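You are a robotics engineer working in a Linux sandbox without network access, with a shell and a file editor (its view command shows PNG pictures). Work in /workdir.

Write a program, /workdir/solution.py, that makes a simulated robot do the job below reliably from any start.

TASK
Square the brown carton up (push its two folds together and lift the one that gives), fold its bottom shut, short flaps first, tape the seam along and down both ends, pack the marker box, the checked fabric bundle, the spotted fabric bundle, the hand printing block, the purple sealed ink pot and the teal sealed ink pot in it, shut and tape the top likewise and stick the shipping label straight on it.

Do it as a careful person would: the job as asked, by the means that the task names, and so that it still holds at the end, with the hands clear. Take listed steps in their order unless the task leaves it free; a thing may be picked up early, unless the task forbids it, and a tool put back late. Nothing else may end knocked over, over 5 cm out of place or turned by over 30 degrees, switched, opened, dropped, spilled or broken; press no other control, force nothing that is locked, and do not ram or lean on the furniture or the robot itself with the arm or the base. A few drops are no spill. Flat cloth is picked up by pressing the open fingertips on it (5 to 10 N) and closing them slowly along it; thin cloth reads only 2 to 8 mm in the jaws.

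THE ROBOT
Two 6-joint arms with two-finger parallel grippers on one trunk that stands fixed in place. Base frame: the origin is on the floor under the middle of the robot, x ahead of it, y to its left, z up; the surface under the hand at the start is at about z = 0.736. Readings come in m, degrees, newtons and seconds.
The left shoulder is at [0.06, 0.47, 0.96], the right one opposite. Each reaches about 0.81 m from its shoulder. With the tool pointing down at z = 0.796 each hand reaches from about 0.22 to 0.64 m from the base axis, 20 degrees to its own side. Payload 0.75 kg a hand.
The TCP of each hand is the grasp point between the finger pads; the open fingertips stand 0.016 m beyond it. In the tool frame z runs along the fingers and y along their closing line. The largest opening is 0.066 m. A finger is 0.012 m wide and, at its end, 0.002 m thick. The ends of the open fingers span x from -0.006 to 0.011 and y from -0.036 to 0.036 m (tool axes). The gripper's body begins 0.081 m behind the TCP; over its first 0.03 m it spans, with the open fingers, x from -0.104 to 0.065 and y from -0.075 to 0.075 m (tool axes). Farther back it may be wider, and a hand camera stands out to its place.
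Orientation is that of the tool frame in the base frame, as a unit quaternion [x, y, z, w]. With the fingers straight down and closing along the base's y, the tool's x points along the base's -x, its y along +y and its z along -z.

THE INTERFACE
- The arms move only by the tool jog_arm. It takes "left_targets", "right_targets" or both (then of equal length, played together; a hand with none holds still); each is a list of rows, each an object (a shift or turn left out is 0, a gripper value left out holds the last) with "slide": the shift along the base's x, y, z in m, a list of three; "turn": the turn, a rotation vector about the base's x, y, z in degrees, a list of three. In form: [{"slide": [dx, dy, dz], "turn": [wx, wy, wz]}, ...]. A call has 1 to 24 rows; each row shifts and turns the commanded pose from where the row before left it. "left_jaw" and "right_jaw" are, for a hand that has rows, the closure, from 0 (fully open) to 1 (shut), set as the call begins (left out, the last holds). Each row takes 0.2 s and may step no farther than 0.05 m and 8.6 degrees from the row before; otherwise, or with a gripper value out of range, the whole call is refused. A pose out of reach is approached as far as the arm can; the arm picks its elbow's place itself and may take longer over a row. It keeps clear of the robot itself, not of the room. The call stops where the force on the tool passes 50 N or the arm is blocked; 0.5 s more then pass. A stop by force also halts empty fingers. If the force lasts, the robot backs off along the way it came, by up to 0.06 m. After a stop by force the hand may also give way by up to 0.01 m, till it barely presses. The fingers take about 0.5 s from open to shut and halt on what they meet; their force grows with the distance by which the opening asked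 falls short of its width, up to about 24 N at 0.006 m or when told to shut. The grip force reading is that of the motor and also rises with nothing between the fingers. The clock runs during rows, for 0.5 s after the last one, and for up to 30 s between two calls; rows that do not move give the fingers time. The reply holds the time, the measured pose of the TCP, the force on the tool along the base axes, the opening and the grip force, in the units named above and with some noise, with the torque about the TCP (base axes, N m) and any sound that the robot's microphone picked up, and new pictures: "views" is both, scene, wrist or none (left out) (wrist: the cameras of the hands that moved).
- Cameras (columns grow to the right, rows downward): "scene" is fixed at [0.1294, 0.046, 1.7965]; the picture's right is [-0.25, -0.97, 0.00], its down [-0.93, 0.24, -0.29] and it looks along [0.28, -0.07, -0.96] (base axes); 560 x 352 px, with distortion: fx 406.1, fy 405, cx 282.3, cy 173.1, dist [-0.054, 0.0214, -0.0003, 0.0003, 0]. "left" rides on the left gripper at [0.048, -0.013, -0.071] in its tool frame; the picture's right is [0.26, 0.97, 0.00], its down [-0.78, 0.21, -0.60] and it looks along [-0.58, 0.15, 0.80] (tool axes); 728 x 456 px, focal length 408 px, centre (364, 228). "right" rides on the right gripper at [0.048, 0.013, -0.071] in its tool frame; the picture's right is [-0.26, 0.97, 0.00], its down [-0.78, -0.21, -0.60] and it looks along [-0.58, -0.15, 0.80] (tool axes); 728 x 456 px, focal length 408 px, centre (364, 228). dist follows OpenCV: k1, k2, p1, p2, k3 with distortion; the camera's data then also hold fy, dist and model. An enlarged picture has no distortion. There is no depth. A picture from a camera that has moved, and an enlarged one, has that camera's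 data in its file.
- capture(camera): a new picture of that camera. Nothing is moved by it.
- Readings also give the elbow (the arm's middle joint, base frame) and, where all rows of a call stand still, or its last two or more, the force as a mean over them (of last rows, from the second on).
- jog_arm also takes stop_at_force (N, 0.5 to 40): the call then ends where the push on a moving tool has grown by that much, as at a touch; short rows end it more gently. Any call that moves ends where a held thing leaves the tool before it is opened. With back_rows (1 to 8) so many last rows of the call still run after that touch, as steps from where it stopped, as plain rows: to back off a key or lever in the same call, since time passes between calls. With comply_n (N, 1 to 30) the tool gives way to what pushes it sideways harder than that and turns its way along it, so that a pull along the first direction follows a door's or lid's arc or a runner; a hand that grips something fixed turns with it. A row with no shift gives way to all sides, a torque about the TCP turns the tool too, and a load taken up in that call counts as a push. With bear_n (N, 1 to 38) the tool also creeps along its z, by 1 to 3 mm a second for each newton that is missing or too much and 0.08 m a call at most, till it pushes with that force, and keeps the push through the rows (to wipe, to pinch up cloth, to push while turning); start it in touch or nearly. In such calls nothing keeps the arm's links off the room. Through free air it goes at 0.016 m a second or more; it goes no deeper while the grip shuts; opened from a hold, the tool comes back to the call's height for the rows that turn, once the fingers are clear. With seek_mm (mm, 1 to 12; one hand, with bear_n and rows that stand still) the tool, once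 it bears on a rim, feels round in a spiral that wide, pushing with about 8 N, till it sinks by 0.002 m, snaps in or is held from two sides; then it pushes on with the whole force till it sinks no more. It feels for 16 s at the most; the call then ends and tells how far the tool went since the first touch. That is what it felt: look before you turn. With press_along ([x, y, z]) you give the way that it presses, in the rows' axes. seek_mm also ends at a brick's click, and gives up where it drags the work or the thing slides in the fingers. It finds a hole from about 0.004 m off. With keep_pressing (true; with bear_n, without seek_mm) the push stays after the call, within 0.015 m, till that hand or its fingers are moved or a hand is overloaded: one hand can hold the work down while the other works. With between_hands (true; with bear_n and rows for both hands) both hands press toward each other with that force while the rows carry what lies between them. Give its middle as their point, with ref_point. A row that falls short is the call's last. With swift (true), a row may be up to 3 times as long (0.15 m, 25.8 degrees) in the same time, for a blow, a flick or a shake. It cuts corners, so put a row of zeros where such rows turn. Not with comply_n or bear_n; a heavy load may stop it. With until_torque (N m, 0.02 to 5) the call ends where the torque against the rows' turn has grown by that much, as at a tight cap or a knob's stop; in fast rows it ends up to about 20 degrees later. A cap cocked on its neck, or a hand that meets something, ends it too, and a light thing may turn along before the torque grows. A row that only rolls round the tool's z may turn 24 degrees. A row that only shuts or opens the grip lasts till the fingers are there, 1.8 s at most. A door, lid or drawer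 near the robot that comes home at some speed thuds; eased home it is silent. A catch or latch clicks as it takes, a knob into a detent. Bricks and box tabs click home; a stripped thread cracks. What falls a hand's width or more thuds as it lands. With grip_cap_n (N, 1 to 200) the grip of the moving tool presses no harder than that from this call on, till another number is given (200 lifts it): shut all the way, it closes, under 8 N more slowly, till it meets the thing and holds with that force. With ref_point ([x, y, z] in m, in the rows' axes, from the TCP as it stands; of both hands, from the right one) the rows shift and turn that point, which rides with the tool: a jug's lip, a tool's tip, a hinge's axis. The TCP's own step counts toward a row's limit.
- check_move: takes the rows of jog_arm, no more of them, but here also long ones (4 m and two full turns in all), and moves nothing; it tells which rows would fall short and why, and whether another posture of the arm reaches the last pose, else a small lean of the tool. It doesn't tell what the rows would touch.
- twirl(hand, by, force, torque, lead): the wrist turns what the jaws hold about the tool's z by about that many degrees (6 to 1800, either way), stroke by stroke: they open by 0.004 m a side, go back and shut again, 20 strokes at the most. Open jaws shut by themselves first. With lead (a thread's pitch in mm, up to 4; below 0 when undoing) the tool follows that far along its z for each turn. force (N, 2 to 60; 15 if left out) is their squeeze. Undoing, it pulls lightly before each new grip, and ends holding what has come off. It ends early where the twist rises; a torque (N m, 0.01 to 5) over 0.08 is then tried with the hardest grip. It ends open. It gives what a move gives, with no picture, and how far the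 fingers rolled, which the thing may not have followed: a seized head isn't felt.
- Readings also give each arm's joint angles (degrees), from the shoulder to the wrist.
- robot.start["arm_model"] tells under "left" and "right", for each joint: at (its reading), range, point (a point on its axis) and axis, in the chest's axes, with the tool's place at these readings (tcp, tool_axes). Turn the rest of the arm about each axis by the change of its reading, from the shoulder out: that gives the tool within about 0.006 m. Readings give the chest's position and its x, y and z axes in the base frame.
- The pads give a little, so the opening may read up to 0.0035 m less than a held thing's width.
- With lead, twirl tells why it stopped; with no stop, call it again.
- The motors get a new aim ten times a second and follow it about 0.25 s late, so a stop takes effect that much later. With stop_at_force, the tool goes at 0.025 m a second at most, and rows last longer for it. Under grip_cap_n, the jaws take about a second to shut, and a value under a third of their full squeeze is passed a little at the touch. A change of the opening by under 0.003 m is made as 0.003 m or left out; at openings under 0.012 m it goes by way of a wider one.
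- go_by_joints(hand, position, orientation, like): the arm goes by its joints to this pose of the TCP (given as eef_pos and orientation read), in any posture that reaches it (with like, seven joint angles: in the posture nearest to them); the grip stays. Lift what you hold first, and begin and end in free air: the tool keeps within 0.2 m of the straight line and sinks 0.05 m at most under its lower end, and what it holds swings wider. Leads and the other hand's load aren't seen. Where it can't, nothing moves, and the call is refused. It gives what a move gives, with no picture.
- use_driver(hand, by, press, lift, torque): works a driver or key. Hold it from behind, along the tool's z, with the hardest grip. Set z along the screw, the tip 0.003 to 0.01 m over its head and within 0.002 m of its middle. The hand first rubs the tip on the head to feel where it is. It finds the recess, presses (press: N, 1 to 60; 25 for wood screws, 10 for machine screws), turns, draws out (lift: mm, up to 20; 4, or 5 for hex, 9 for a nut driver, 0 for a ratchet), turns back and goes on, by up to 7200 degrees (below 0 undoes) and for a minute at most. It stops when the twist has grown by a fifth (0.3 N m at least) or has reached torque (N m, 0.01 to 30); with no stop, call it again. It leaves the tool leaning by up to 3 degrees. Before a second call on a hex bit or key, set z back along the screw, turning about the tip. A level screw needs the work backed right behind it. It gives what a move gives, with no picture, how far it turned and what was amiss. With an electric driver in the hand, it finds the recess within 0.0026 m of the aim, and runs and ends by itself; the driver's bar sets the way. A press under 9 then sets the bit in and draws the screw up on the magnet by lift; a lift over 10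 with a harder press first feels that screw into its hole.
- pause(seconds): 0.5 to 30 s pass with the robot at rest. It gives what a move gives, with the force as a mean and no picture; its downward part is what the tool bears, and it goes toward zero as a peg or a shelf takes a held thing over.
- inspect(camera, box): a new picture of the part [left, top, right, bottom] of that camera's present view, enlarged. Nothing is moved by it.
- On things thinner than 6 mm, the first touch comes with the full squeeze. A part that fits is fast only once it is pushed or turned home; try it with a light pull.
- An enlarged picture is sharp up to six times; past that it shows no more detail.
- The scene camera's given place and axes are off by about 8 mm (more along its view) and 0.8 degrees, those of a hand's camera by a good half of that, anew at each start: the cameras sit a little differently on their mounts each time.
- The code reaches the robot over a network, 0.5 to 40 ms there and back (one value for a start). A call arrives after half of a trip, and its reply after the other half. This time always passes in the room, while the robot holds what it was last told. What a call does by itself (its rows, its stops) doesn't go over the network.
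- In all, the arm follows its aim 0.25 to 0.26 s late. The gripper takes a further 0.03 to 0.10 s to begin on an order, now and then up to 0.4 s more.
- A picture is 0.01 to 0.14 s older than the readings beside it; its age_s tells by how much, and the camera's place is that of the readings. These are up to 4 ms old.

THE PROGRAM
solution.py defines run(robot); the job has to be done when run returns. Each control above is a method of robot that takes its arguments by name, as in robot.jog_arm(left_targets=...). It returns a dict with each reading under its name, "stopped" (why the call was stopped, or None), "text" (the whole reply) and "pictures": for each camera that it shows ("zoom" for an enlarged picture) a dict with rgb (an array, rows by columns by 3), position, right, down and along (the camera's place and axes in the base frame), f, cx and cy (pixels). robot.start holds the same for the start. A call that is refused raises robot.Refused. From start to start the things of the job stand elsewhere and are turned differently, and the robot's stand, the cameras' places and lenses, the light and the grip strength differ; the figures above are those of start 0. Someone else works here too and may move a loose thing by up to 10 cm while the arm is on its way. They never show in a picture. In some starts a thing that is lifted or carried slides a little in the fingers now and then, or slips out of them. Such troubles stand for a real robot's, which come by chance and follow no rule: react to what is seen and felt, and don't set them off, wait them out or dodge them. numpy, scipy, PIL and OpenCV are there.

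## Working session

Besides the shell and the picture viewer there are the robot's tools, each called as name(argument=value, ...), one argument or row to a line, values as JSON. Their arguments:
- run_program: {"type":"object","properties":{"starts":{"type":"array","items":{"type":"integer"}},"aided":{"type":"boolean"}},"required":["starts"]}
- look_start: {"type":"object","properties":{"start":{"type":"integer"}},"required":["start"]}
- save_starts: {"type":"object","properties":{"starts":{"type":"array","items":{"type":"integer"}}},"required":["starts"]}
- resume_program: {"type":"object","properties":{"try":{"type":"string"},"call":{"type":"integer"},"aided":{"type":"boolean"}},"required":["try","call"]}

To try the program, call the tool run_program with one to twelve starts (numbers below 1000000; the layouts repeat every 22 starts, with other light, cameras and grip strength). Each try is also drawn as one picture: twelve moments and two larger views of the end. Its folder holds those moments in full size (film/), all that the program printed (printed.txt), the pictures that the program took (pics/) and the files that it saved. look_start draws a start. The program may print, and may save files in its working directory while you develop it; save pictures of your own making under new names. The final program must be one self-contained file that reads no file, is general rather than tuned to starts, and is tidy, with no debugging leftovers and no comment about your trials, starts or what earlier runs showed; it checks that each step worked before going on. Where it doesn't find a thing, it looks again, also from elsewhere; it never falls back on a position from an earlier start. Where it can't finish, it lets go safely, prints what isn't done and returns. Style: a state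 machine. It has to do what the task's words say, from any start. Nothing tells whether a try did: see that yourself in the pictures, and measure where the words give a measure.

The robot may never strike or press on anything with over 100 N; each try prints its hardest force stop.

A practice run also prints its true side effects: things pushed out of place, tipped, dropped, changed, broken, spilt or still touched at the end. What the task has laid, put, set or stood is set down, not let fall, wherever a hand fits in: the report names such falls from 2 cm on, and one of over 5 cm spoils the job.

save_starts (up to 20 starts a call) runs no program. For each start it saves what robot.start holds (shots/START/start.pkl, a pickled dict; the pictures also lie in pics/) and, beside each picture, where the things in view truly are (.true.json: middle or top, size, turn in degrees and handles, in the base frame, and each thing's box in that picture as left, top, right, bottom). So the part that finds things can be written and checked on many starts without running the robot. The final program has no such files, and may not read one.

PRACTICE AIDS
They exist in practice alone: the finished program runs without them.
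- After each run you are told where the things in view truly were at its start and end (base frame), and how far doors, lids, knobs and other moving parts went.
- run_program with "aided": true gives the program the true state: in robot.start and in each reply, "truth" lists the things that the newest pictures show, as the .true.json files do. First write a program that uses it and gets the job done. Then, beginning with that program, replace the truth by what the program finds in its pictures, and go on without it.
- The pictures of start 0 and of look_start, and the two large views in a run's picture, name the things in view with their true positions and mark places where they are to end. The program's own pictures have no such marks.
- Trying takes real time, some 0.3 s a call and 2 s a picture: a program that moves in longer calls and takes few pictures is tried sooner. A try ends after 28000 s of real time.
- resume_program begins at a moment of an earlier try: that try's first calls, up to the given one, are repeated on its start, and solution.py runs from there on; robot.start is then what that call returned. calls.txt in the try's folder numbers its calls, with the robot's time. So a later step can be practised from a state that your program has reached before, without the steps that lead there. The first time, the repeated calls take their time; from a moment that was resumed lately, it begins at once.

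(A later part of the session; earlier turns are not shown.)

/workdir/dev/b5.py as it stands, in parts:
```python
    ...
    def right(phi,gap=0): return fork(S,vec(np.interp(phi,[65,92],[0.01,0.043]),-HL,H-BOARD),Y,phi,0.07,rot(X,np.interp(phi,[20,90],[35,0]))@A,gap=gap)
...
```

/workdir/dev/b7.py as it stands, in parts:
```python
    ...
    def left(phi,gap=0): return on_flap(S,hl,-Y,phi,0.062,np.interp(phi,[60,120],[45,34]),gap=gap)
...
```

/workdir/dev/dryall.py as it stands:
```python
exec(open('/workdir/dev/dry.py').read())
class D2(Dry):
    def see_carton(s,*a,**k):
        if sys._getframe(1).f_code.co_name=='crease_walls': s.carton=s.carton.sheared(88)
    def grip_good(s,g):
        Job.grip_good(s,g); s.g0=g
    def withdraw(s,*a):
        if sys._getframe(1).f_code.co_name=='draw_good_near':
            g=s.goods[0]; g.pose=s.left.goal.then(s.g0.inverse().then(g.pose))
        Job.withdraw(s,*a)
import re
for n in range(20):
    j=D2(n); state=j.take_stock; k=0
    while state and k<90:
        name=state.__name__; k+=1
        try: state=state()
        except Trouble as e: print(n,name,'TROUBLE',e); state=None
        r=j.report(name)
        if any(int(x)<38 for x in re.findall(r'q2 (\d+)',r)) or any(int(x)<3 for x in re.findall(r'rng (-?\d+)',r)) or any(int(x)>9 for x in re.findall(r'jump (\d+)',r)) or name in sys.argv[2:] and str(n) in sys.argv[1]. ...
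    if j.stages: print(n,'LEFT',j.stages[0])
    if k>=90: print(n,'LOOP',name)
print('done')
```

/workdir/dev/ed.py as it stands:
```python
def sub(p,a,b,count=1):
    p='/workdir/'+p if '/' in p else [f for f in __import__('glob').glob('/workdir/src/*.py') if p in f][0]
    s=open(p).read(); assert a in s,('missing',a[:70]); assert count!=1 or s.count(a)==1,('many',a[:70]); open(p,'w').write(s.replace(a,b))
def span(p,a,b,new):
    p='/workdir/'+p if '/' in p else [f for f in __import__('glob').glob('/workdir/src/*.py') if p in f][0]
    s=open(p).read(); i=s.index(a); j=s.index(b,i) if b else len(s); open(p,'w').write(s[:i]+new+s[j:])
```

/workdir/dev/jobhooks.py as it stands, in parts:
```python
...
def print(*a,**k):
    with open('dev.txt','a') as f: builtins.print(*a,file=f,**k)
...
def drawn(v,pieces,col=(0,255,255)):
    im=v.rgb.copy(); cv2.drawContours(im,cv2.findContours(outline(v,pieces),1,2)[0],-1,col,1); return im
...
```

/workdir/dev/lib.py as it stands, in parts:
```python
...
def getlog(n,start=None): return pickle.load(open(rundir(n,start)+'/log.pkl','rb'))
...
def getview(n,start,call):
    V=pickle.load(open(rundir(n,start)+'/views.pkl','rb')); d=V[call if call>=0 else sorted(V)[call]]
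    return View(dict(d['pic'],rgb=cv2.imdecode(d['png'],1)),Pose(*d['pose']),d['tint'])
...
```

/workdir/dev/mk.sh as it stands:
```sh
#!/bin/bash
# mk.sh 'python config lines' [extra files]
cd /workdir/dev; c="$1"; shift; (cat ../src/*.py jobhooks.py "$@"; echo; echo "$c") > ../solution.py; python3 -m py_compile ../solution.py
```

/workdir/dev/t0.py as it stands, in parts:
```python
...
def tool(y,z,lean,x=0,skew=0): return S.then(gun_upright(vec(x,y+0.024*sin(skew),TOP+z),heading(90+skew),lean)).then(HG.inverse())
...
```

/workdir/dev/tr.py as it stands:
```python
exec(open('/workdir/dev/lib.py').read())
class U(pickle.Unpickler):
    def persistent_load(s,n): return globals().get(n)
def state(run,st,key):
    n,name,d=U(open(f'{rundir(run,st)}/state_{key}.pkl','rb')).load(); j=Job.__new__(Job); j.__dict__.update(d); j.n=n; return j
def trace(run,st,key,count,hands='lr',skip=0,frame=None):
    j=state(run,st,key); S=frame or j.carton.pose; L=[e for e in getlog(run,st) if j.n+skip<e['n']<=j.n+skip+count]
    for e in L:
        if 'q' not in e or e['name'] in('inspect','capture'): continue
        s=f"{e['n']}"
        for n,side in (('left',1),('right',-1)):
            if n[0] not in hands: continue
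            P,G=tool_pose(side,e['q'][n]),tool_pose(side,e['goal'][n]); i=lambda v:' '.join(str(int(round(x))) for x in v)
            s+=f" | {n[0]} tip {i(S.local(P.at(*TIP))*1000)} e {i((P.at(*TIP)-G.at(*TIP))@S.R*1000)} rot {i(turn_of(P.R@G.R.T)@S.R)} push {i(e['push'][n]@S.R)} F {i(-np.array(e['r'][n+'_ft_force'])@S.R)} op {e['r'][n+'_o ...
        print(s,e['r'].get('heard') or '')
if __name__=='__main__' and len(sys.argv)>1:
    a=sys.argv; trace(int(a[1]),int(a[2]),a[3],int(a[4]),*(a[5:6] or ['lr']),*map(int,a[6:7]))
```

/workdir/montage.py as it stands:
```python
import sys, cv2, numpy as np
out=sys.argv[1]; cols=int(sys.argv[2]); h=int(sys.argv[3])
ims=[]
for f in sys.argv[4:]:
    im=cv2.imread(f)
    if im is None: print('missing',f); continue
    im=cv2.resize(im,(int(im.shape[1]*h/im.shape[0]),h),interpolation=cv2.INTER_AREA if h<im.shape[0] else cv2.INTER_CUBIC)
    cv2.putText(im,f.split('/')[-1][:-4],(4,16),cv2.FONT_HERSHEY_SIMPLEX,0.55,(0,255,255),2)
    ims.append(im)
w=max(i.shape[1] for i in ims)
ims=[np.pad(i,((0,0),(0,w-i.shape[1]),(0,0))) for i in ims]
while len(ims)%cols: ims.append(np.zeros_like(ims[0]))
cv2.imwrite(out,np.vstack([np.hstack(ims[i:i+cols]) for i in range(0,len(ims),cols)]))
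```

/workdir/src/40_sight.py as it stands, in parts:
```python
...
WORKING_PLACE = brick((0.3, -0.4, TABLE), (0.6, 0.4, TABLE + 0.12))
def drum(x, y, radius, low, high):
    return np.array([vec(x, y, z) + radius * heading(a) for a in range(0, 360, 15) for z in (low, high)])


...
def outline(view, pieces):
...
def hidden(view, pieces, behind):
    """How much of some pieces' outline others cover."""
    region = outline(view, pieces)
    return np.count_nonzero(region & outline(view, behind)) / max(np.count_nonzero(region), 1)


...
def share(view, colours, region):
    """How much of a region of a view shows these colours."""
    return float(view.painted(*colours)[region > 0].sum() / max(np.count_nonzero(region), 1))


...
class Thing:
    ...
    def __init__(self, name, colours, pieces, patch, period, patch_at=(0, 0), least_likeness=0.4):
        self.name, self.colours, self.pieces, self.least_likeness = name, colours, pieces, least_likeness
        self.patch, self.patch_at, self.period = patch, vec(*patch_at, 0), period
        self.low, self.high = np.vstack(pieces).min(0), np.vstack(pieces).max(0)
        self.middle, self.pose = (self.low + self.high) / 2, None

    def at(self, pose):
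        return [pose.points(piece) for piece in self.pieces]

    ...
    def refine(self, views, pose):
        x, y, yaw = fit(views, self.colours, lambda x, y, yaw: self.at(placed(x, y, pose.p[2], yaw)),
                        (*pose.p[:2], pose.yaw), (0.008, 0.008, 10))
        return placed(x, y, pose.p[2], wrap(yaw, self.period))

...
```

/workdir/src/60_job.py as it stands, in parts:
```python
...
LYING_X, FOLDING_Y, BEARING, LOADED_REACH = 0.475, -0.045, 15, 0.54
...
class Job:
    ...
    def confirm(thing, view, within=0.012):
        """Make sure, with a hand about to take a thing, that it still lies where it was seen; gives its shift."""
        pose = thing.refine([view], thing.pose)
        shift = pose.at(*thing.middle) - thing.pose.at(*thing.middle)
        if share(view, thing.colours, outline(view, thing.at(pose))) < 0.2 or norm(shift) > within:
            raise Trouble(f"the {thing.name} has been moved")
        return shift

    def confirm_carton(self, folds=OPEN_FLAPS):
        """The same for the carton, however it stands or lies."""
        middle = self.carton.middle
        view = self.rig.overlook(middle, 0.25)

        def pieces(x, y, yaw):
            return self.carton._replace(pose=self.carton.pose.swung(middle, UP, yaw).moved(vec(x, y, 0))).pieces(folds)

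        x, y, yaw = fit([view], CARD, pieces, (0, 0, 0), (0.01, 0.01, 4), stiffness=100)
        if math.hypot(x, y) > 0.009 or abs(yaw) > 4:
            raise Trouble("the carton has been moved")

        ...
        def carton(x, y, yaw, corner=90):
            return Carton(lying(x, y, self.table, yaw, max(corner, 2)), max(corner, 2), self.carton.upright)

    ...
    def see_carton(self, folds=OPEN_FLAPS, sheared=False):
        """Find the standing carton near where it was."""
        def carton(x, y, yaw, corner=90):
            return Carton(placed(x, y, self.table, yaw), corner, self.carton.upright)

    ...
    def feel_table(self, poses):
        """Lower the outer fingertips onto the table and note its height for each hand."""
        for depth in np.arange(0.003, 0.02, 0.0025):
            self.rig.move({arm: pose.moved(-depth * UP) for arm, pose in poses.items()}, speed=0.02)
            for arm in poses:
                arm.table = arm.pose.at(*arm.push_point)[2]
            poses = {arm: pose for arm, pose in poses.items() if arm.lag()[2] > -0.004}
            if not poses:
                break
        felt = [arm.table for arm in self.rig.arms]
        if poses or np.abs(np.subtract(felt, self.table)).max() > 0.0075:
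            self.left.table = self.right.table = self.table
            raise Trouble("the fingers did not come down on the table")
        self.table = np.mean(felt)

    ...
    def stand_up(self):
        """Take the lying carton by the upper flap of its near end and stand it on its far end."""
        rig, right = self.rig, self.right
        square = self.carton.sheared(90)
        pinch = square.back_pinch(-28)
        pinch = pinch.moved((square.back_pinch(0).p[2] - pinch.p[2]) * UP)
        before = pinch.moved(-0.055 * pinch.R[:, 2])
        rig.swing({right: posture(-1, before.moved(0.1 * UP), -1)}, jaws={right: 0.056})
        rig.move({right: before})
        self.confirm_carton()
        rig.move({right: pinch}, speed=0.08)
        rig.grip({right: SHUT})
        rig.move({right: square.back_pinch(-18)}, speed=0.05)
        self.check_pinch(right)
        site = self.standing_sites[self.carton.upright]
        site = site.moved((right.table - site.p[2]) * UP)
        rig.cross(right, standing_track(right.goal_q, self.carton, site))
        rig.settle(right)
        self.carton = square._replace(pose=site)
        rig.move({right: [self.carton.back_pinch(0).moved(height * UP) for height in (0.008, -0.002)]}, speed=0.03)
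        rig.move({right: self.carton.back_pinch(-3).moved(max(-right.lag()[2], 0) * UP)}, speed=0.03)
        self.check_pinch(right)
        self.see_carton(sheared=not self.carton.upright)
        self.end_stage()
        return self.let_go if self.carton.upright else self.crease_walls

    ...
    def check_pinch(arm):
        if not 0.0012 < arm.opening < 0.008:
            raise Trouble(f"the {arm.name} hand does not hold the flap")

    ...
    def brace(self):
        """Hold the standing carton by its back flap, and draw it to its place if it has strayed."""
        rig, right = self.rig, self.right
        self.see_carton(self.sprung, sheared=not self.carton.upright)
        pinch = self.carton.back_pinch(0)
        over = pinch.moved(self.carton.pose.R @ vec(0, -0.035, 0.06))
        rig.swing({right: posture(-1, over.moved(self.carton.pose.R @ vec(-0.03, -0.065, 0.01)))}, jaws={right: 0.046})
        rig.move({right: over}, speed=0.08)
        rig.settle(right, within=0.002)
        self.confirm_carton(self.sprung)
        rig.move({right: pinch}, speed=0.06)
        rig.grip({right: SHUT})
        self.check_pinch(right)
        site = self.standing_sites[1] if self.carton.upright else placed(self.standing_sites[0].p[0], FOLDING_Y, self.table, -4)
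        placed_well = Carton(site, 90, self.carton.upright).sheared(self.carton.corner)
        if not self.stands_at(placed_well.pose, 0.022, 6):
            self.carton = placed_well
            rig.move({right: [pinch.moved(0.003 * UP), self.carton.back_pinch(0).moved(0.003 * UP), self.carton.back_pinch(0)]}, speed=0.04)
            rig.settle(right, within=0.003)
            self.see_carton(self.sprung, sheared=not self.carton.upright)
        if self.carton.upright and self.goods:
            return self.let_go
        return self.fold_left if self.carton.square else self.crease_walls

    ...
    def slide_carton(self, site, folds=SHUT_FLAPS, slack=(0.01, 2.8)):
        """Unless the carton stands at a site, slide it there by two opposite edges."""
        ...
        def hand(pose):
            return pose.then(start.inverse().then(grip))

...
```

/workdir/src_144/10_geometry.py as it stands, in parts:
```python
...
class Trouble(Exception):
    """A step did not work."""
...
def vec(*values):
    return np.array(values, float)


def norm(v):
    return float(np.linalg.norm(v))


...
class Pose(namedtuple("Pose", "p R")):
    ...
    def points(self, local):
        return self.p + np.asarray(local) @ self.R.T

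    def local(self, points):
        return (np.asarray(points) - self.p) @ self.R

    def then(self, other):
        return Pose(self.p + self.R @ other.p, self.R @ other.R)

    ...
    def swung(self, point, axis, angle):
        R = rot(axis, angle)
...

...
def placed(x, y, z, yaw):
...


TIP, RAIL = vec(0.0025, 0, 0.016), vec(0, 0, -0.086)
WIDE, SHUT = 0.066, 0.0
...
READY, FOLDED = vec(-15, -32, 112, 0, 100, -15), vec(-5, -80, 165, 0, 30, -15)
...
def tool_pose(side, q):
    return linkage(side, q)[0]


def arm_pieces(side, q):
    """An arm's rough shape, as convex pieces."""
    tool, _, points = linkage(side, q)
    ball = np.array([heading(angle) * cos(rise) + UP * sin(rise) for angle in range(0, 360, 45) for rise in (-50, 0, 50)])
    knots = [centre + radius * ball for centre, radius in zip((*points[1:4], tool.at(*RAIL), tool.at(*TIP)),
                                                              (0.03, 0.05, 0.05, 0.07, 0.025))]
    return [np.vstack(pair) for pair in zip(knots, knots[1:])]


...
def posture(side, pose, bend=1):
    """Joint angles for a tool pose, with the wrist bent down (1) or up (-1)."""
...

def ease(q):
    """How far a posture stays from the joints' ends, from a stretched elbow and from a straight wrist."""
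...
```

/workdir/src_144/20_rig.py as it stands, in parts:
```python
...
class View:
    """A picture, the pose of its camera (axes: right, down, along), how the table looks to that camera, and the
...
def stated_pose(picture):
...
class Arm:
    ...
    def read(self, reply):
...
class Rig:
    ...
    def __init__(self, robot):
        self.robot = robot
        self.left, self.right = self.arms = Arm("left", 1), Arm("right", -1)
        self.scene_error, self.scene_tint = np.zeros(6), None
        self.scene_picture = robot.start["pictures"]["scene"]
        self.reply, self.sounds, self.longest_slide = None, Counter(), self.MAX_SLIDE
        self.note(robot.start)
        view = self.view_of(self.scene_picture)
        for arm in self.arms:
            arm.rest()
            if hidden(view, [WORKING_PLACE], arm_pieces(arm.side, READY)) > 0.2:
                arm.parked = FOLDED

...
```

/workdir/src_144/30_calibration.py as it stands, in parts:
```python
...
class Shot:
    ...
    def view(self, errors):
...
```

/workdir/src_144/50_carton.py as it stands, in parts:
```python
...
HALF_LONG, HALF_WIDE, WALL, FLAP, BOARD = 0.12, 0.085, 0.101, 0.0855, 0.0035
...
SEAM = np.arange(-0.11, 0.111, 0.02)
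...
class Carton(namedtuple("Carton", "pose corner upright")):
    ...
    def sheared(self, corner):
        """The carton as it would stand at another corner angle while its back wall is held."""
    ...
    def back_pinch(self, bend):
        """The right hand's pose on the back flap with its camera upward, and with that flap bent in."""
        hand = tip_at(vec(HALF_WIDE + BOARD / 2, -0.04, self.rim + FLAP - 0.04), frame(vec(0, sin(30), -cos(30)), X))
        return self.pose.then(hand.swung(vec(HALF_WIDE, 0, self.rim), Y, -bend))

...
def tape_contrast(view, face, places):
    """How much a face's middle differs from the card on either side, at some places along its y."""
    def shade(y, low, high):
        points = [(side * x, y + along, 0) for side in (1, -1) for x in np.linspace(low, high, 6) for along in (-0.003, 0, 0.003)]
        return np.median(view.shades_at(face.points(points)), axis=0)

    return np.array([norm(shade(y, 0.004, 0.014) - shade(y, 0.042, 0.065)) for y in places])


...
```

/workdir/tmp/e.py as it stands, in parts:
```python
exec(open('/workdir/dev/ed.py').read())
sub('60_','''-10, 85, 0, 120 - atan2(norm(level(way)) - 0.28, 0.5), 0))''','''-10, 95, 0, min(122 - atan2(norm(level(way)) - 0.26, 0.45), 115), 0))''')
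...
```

```bash
cd /workdir; cp -r src src_151; cat > tmp/e1.py <<'E'
exec(open('/workdir/dev/ed.py').read())
sub('50_','''        return self.pose.then(hand.swung(vec(HALF_WIDE, 0, self.rim), Y, -bend))''','''        return self.sheared(90).pose.then(hand.swung(vec(HALF_WIDE, 0, self.rim), Y, -bend))''')
sub('60_','''        self.see_carton(self.sprung, sheared=not self.carton.upright)
        pinch = self.carton.back_pinch(0)
''','''        site = self.standing_sites[1] if self.carton.upright else placed(self.standing_sites[0].p[0], FOLDING_Y, self.table, -4)
        self.see_carton(self.sprung, sheared=not self.carton.upright)
        if self.carton.upright and ease(posture(-1, self.carton.back_pinch(0))) < -12:
            self.slide_carton(site, self.sprung)
        pinch = self.carton.back_pinch(0)
''')
sub('60_','''        self.check_pinch(right)
        site = self.standing_sites[1] if self.carton.upright else placed(self.standing_sites[0].p[0], FOLDING_Y, self.table, -4)
''','''        self.check_pinch(right)
''')
sub('60_','''        """Lower the outer fingertips onto the table and note its height for each hand."""
''','''        """Lower the outer fingertips, unless they are beyond its edge, onto the table and note its height for each hand."""
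        poses = {arm: pose for arm, pose in poses.items() if self.edge.local(pose.at(*arm.push_point))[0] > 0.012}
''')
sub('60_','''.max() > 0.0075:''','''.max() > 0.005 + 0.001 * self.mishaps:''')
sub('60_','''        """Make sure, with a hand about to take a thing, that it still lies where it was seen; gives its shift."""
        pose = thing.refine([view], thing.pose)
        shift = pose.at(*thing.middle) - thing.pose.at(*thing.middle)
        if share(view, thing.colours, outline(view, thing.at(pose))) < 0.2 or norm(shift) > within:
            raise Trouble(f"the {thing.name} has been moved")
        return shift
''','''        """Make sure, with a hand about to take a thing, that it still lies where it was seen; gives its shift.
        If the two sights disagree again and again, it is the cameras that do, and they get more leeway."""
        pose = thing.refine([view], thing.pose)
        shift = pose.at(*thing.middle) - thing.pose.at(*thing.middle)
        if share(view, thing.colours, outline(view, thing.at(pose))) < 0.2 or norm(shift) > within * (1 + thing.alarms):
            thing.alarms += 1
            raise Trouble(f"the {thing.name} has been moved")
        thing.alarms = 0
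        return shift
''')
sub('40_','self.middle, self.pose = (self.low + self.high) / 2, None','self.middle, self.pose, self.alarms = (self.low + self.high) / 2, None, 0')
sub('60_','if math.hypot(x, y) > 0.009 or abs(yaw) > 4:','if math.hypot(x, y) > 0.009 + 0.002 * self.mishaps or abs(yaw) > 4:')
sub('10_','''    return [np.vstack(pair) for pair in zip(knots, knots[1:])]''','''    block = tool.points(list(itertools.product((-0.115, 0), (-0.03, 0.03), (-0.095, -0.14))))
    return [np.vstack(pair) for pair in zip(knots, knots[1:])] + [block]''')
sub('50_','''    """How much a face's middle differs from the card on either side, at some places along its y."""
''','''    """How much a face's middle differs from the card on either side, at those places along its y that no arm hides."""
''')
sub('50_','''    return np.array([norm(shade(y, 0.004, 0.014) - shade(y, 0.042, 0.065)) for y in places])''','''    clear = [y for y in places if hidden(view, [face.points(drum(0, y, 0.014, 0, 0))], view.arms) < 0.2]
    return np.array([norm(shade(y, 0.004, 0.014) - shade(y, 0.042, 0.065)) for y in clear or places])''')
E
python3 tmp/e1.py; cat > tmp/h1.py <<'E'
exec(open('/workdir/dev/cv.py').read())
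j=state(151,1095,'review_flaps2'); v=getview(151,1095,1084); v.arms=arm_pieces(1,j.left.q)+arm_pieces(-1,j.right.q)
print(tape_contrast(v,j.carton.lid,SEAM),j.left.parked)
out(cv2.resize(drawn(v,v.arms),None,fx=1.5,fy=1.5))
for f in sorted(glob.glob('/workdir/shots/*/start.pkl')):
    p=pickle.load(open(f,'rb'))['pictures']['scene']; v=View(p,stated_pose(p))
    h=[[round(hidden(v,[WORKING_PLACE],arm_pieces(s,q)[:k]),2) for q,k in ((READY,4),(READY,5),(FOLDED,5))] for s in (1,-1)]
    if np.max(h)>0.05: print(f.split('/')[3],h)
E
python3 tmp/h1.py
```

```text
[0.7674 0.7319 0.7339 0.7375 0.749  0.7083 0.7436] [-15. -32. 112.   0. 100. -15.]
1043 [[np.float64(0.24), np.float64(0.3), np.float64(0.02)], [np.float64(0.0), np.float64(0.0), np.float64(0.0)]]
1052 [[np.float64(0.86), np.float64(0.86), np.float64(0.2)], [np.float64(0.0), np.float64(0.0), np.float64(0.0)]]
1062 [[np.float64(0.0), np.float64(0.0), np.float64(0.0)], [np.float64(0.23), np.float64(0.27), np.float64(0.01)]]
1090 [[np.float64(0.58), np.float64(0.58), np.float64(0.33)], [np.float64(0.0), np.float64(0.0), np.float64(0.0)]]
1095 [[np.float64(0.0), np.float64(0.06), np.float64(0.0)], [np.float64(0.0), np.float64(0.0), np.float64(0.0)]]
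```

View /workdir/tmp/m.png

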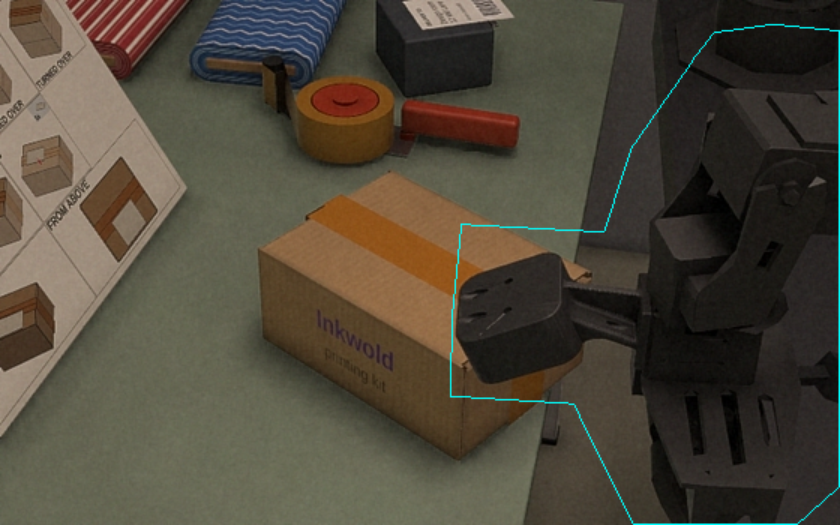

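```bash
cd /workdir; python3 - <<'E'
exec(open('/workdir/dev/ed.py').read())
sub('20_','arm_pieces(arm.side, READY)) > 0.2:','arm_pieces(arm.side, READY)) > 0.04:')
E
cat > tmp/h4.py <<'E'
exec(open('/workdir/dev/cv.py').read())
for st in sys.argv[2:]:
  run=int(sys.argv[1]); L=getlog(run,st)
  for key in ('square_up','square_up1','square_up2','square_up3'):
    try: j=state(run,st,key)
    except FileNotFoundError: continue
    s=''
    for e in L:
        if j.n<e['n']<j.n+13 and 'q' in e and e['name']=='jog_arm':
            P=[tool_pose(side,e['q'][n]).at(*(TIP+side*WIDE/2*Y)) for n,side in (('left',1),('right',-1))]
            f=abs(e['push']['left'][1])
            if f>8: s+=f" {f:.0f}N:{norm(P[0]-P[1])*1000-400:.1f}({(P[0][2]-j.table)*1000:.0f},{(P[1][2]-j.table)*1000:.0f})"
    print(st,key[9:],s)
E
python3 tmp/h4.py 151 52 53 54 55 56 57 58 1095 1037
```

```text
52   9N:6.8(3,7) 9N:6.6(29,33) 14N:1.5(31,35) 12N:1.6(31,35) 10N:-0.9(40,40)
53   9N:0.5(2,7) 9N:0.2(28,33) 14N:0.3(28,33) 18N:-0.2(28,34) 22N:-0.4(28,34) 25N:-0.6(28,34) 9N:0.4(28,34)
53 1  9N:8.2(2,7) 9N:7.0(28,33) 14N:2.7(29,35) 12N:3.0(29,35) 10N:0.6(40,39) 9N:-14.3(67,67)
54   9N:11.0(2,6) 9N:11.1(26,32) 14N:11.2(26,32) 18N:11.1(27,32) 22N:11.2(27,32) 25N:11.0(27,32) 9N:11.6(27,32)
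54 1  9N:11.0(2,7) 9N:10.8(26,33) 14N:10.7(27,34) 18N:6.7(28,34) 12N:6.8(28,34) 10N:4.6(38,39) 9N:-3.8(55,57) 11N:-11.4(66,70)
55   9N:10.1(2,7) 9N:10.6(26,33) 14N:10.2(26,33) 18N:9.9(27,33) 22N:9.7(27,33) 25N:5.6(30,34) 12N:5.9(30,34) 10N:4.2(38,38)
56   9N:11.6(1,6) 9N:11.9(27,33) 14N:11.8(27,33) 18N:11.4(27,33) 22N:11.3(27,33) 25N:10.8(27,33) 9N:12.0(26,33)
56 1  9N:11.6(2,6) 9N:11.9(27,31) 14N:11.6(27,31) 18N:11.1(27,31) 22N:10.9(27,31) 25N:10.7(27,31) 9N:11.9(27,31)
56 2  9N:11.5(3,7) 9N:11.7(29,32) 14N:11.5(29,32) 18N:7.6(29,33) 12N:7.6(29,33) 10N:5.0(41,39) 9N:-2.6(55,57) 11N:-10.0(68,69) 11N:-25.8(88,88)
57   9N:8.1(3,6) 9N:7.8(26,33) 14N:3.8(28,34) 12N:3.8(28,35) 10N:0.9(39,40)
58   9N:7.1(1,6) 9N:6.2(28,32) 14N:6.2(28,32) 18N:6.3(28,33) 22N:6.4(28,33) 25N:6.3(28,32) 9N:6.1(28,32)
58 1  9N:5.6(7,4) 9N:4.4(32,31) 14N:4.1(33,31) 18N:4.2(33,31) 22N:0.2(33,31) 12N:0.0(33,31) 10N:-2.5(44,37)
1095   9N:7.4(2,6) 9N:7.3(27,34) 14N:7.3(26,34) 18N:7.2(26,34) 22N:7.0(26,33) 25N:7.1(26,33) 9N:7.2(27,33)
1095 1  9N:7.4(2,8) 9N:7.4(27,35) 14N:2.6(28,35) 12N:2.4(29,35) 10N:-0.0(39,41)
1037   9N:7.3(0,9) 9N:7.1(28,36) 14N:3.7(29,36) 12N:2.2(29,36) 10N:-0.7(40,42) 9N:-16.5(68,71)
```

```bash
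cd /workdir; for f in runs/1[0-5]*_start*/dev.txt; do if grep -q "== [0-9]* square_up t" $f; then echo "$(echo $f | sed 's/.*start//; s/.dev.txt//') $(echo $f | cut -c6-8) $(grep -c 'folds do not give' $f)"; fi; done | sort -n | awk '{a[$1]=a[$1]" "$3} END{for(k in a) printf "%s:%s; ",k,a[k]}'; python3 montage.py tmp/m.png 3 352 runs/151_start56/film/01*.png
```

```text
0: 0 0 0 0; 1: 1; 2: 0; 3: 0 0 0 0 0 0; 4: 0 0 0 0 0 0; 5: 0 1 1; 6: 0 0 0 0; 7: 0 0; 8: 0; 9: 1; 10: 1 1; 11: 0 1 0 0 0 0; 12: 1; 13: 0 0 0 0 0; 14: 0 0 0; 15: 0 0 0 0 0 0; 16: 0 0 0; 17: 0 0 0 0 0; 18: 0 0 0 0 0 0; 19: 1 0; 20: 0; 21: 0; 22: 0; 23: 0; 24: 0; 25: 0; 26: 0; 27: 1; 28: 0; 29: 0; 30: 0; 31: 0; 32: 0 0; 33: 0 1; 34: 0; 35: 0; 36: 0; 37: 1 0; 38: 0; 39: 1; 40: 0; 41: 0 0; 42: 0; 43: 0; 44: 0; 45: 0; 46: 0; 47: 0; 48: 0; 49: 1; 50: 0; 51: 0; 52: 0 0 0; 53: 1; 54: 1; 55: 0; 56: 2; 57: 0; 58: 1; 1002: 0; 1005: 0 0; 1015: 0; 1037: 1 0; 1043: 0; 1047: 0 0; 1052: 0 0; 1062: 1; 1090: 0; 1095: 1 1; 
```

```bash
cd /workdir; timeout 560 python3 dev/dryall.py 99 | tail -5; dev/mk.sh "SNAPS=('fold_back','tape_far_end','let_go'); STOP=None"
```

```text
13 stand_up       t=361 | R q2 18 q4 12 rng 7 jump 8
13 stow_good      t=481 | L q2 36 q4 83 rng 12 jump 4
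done
```

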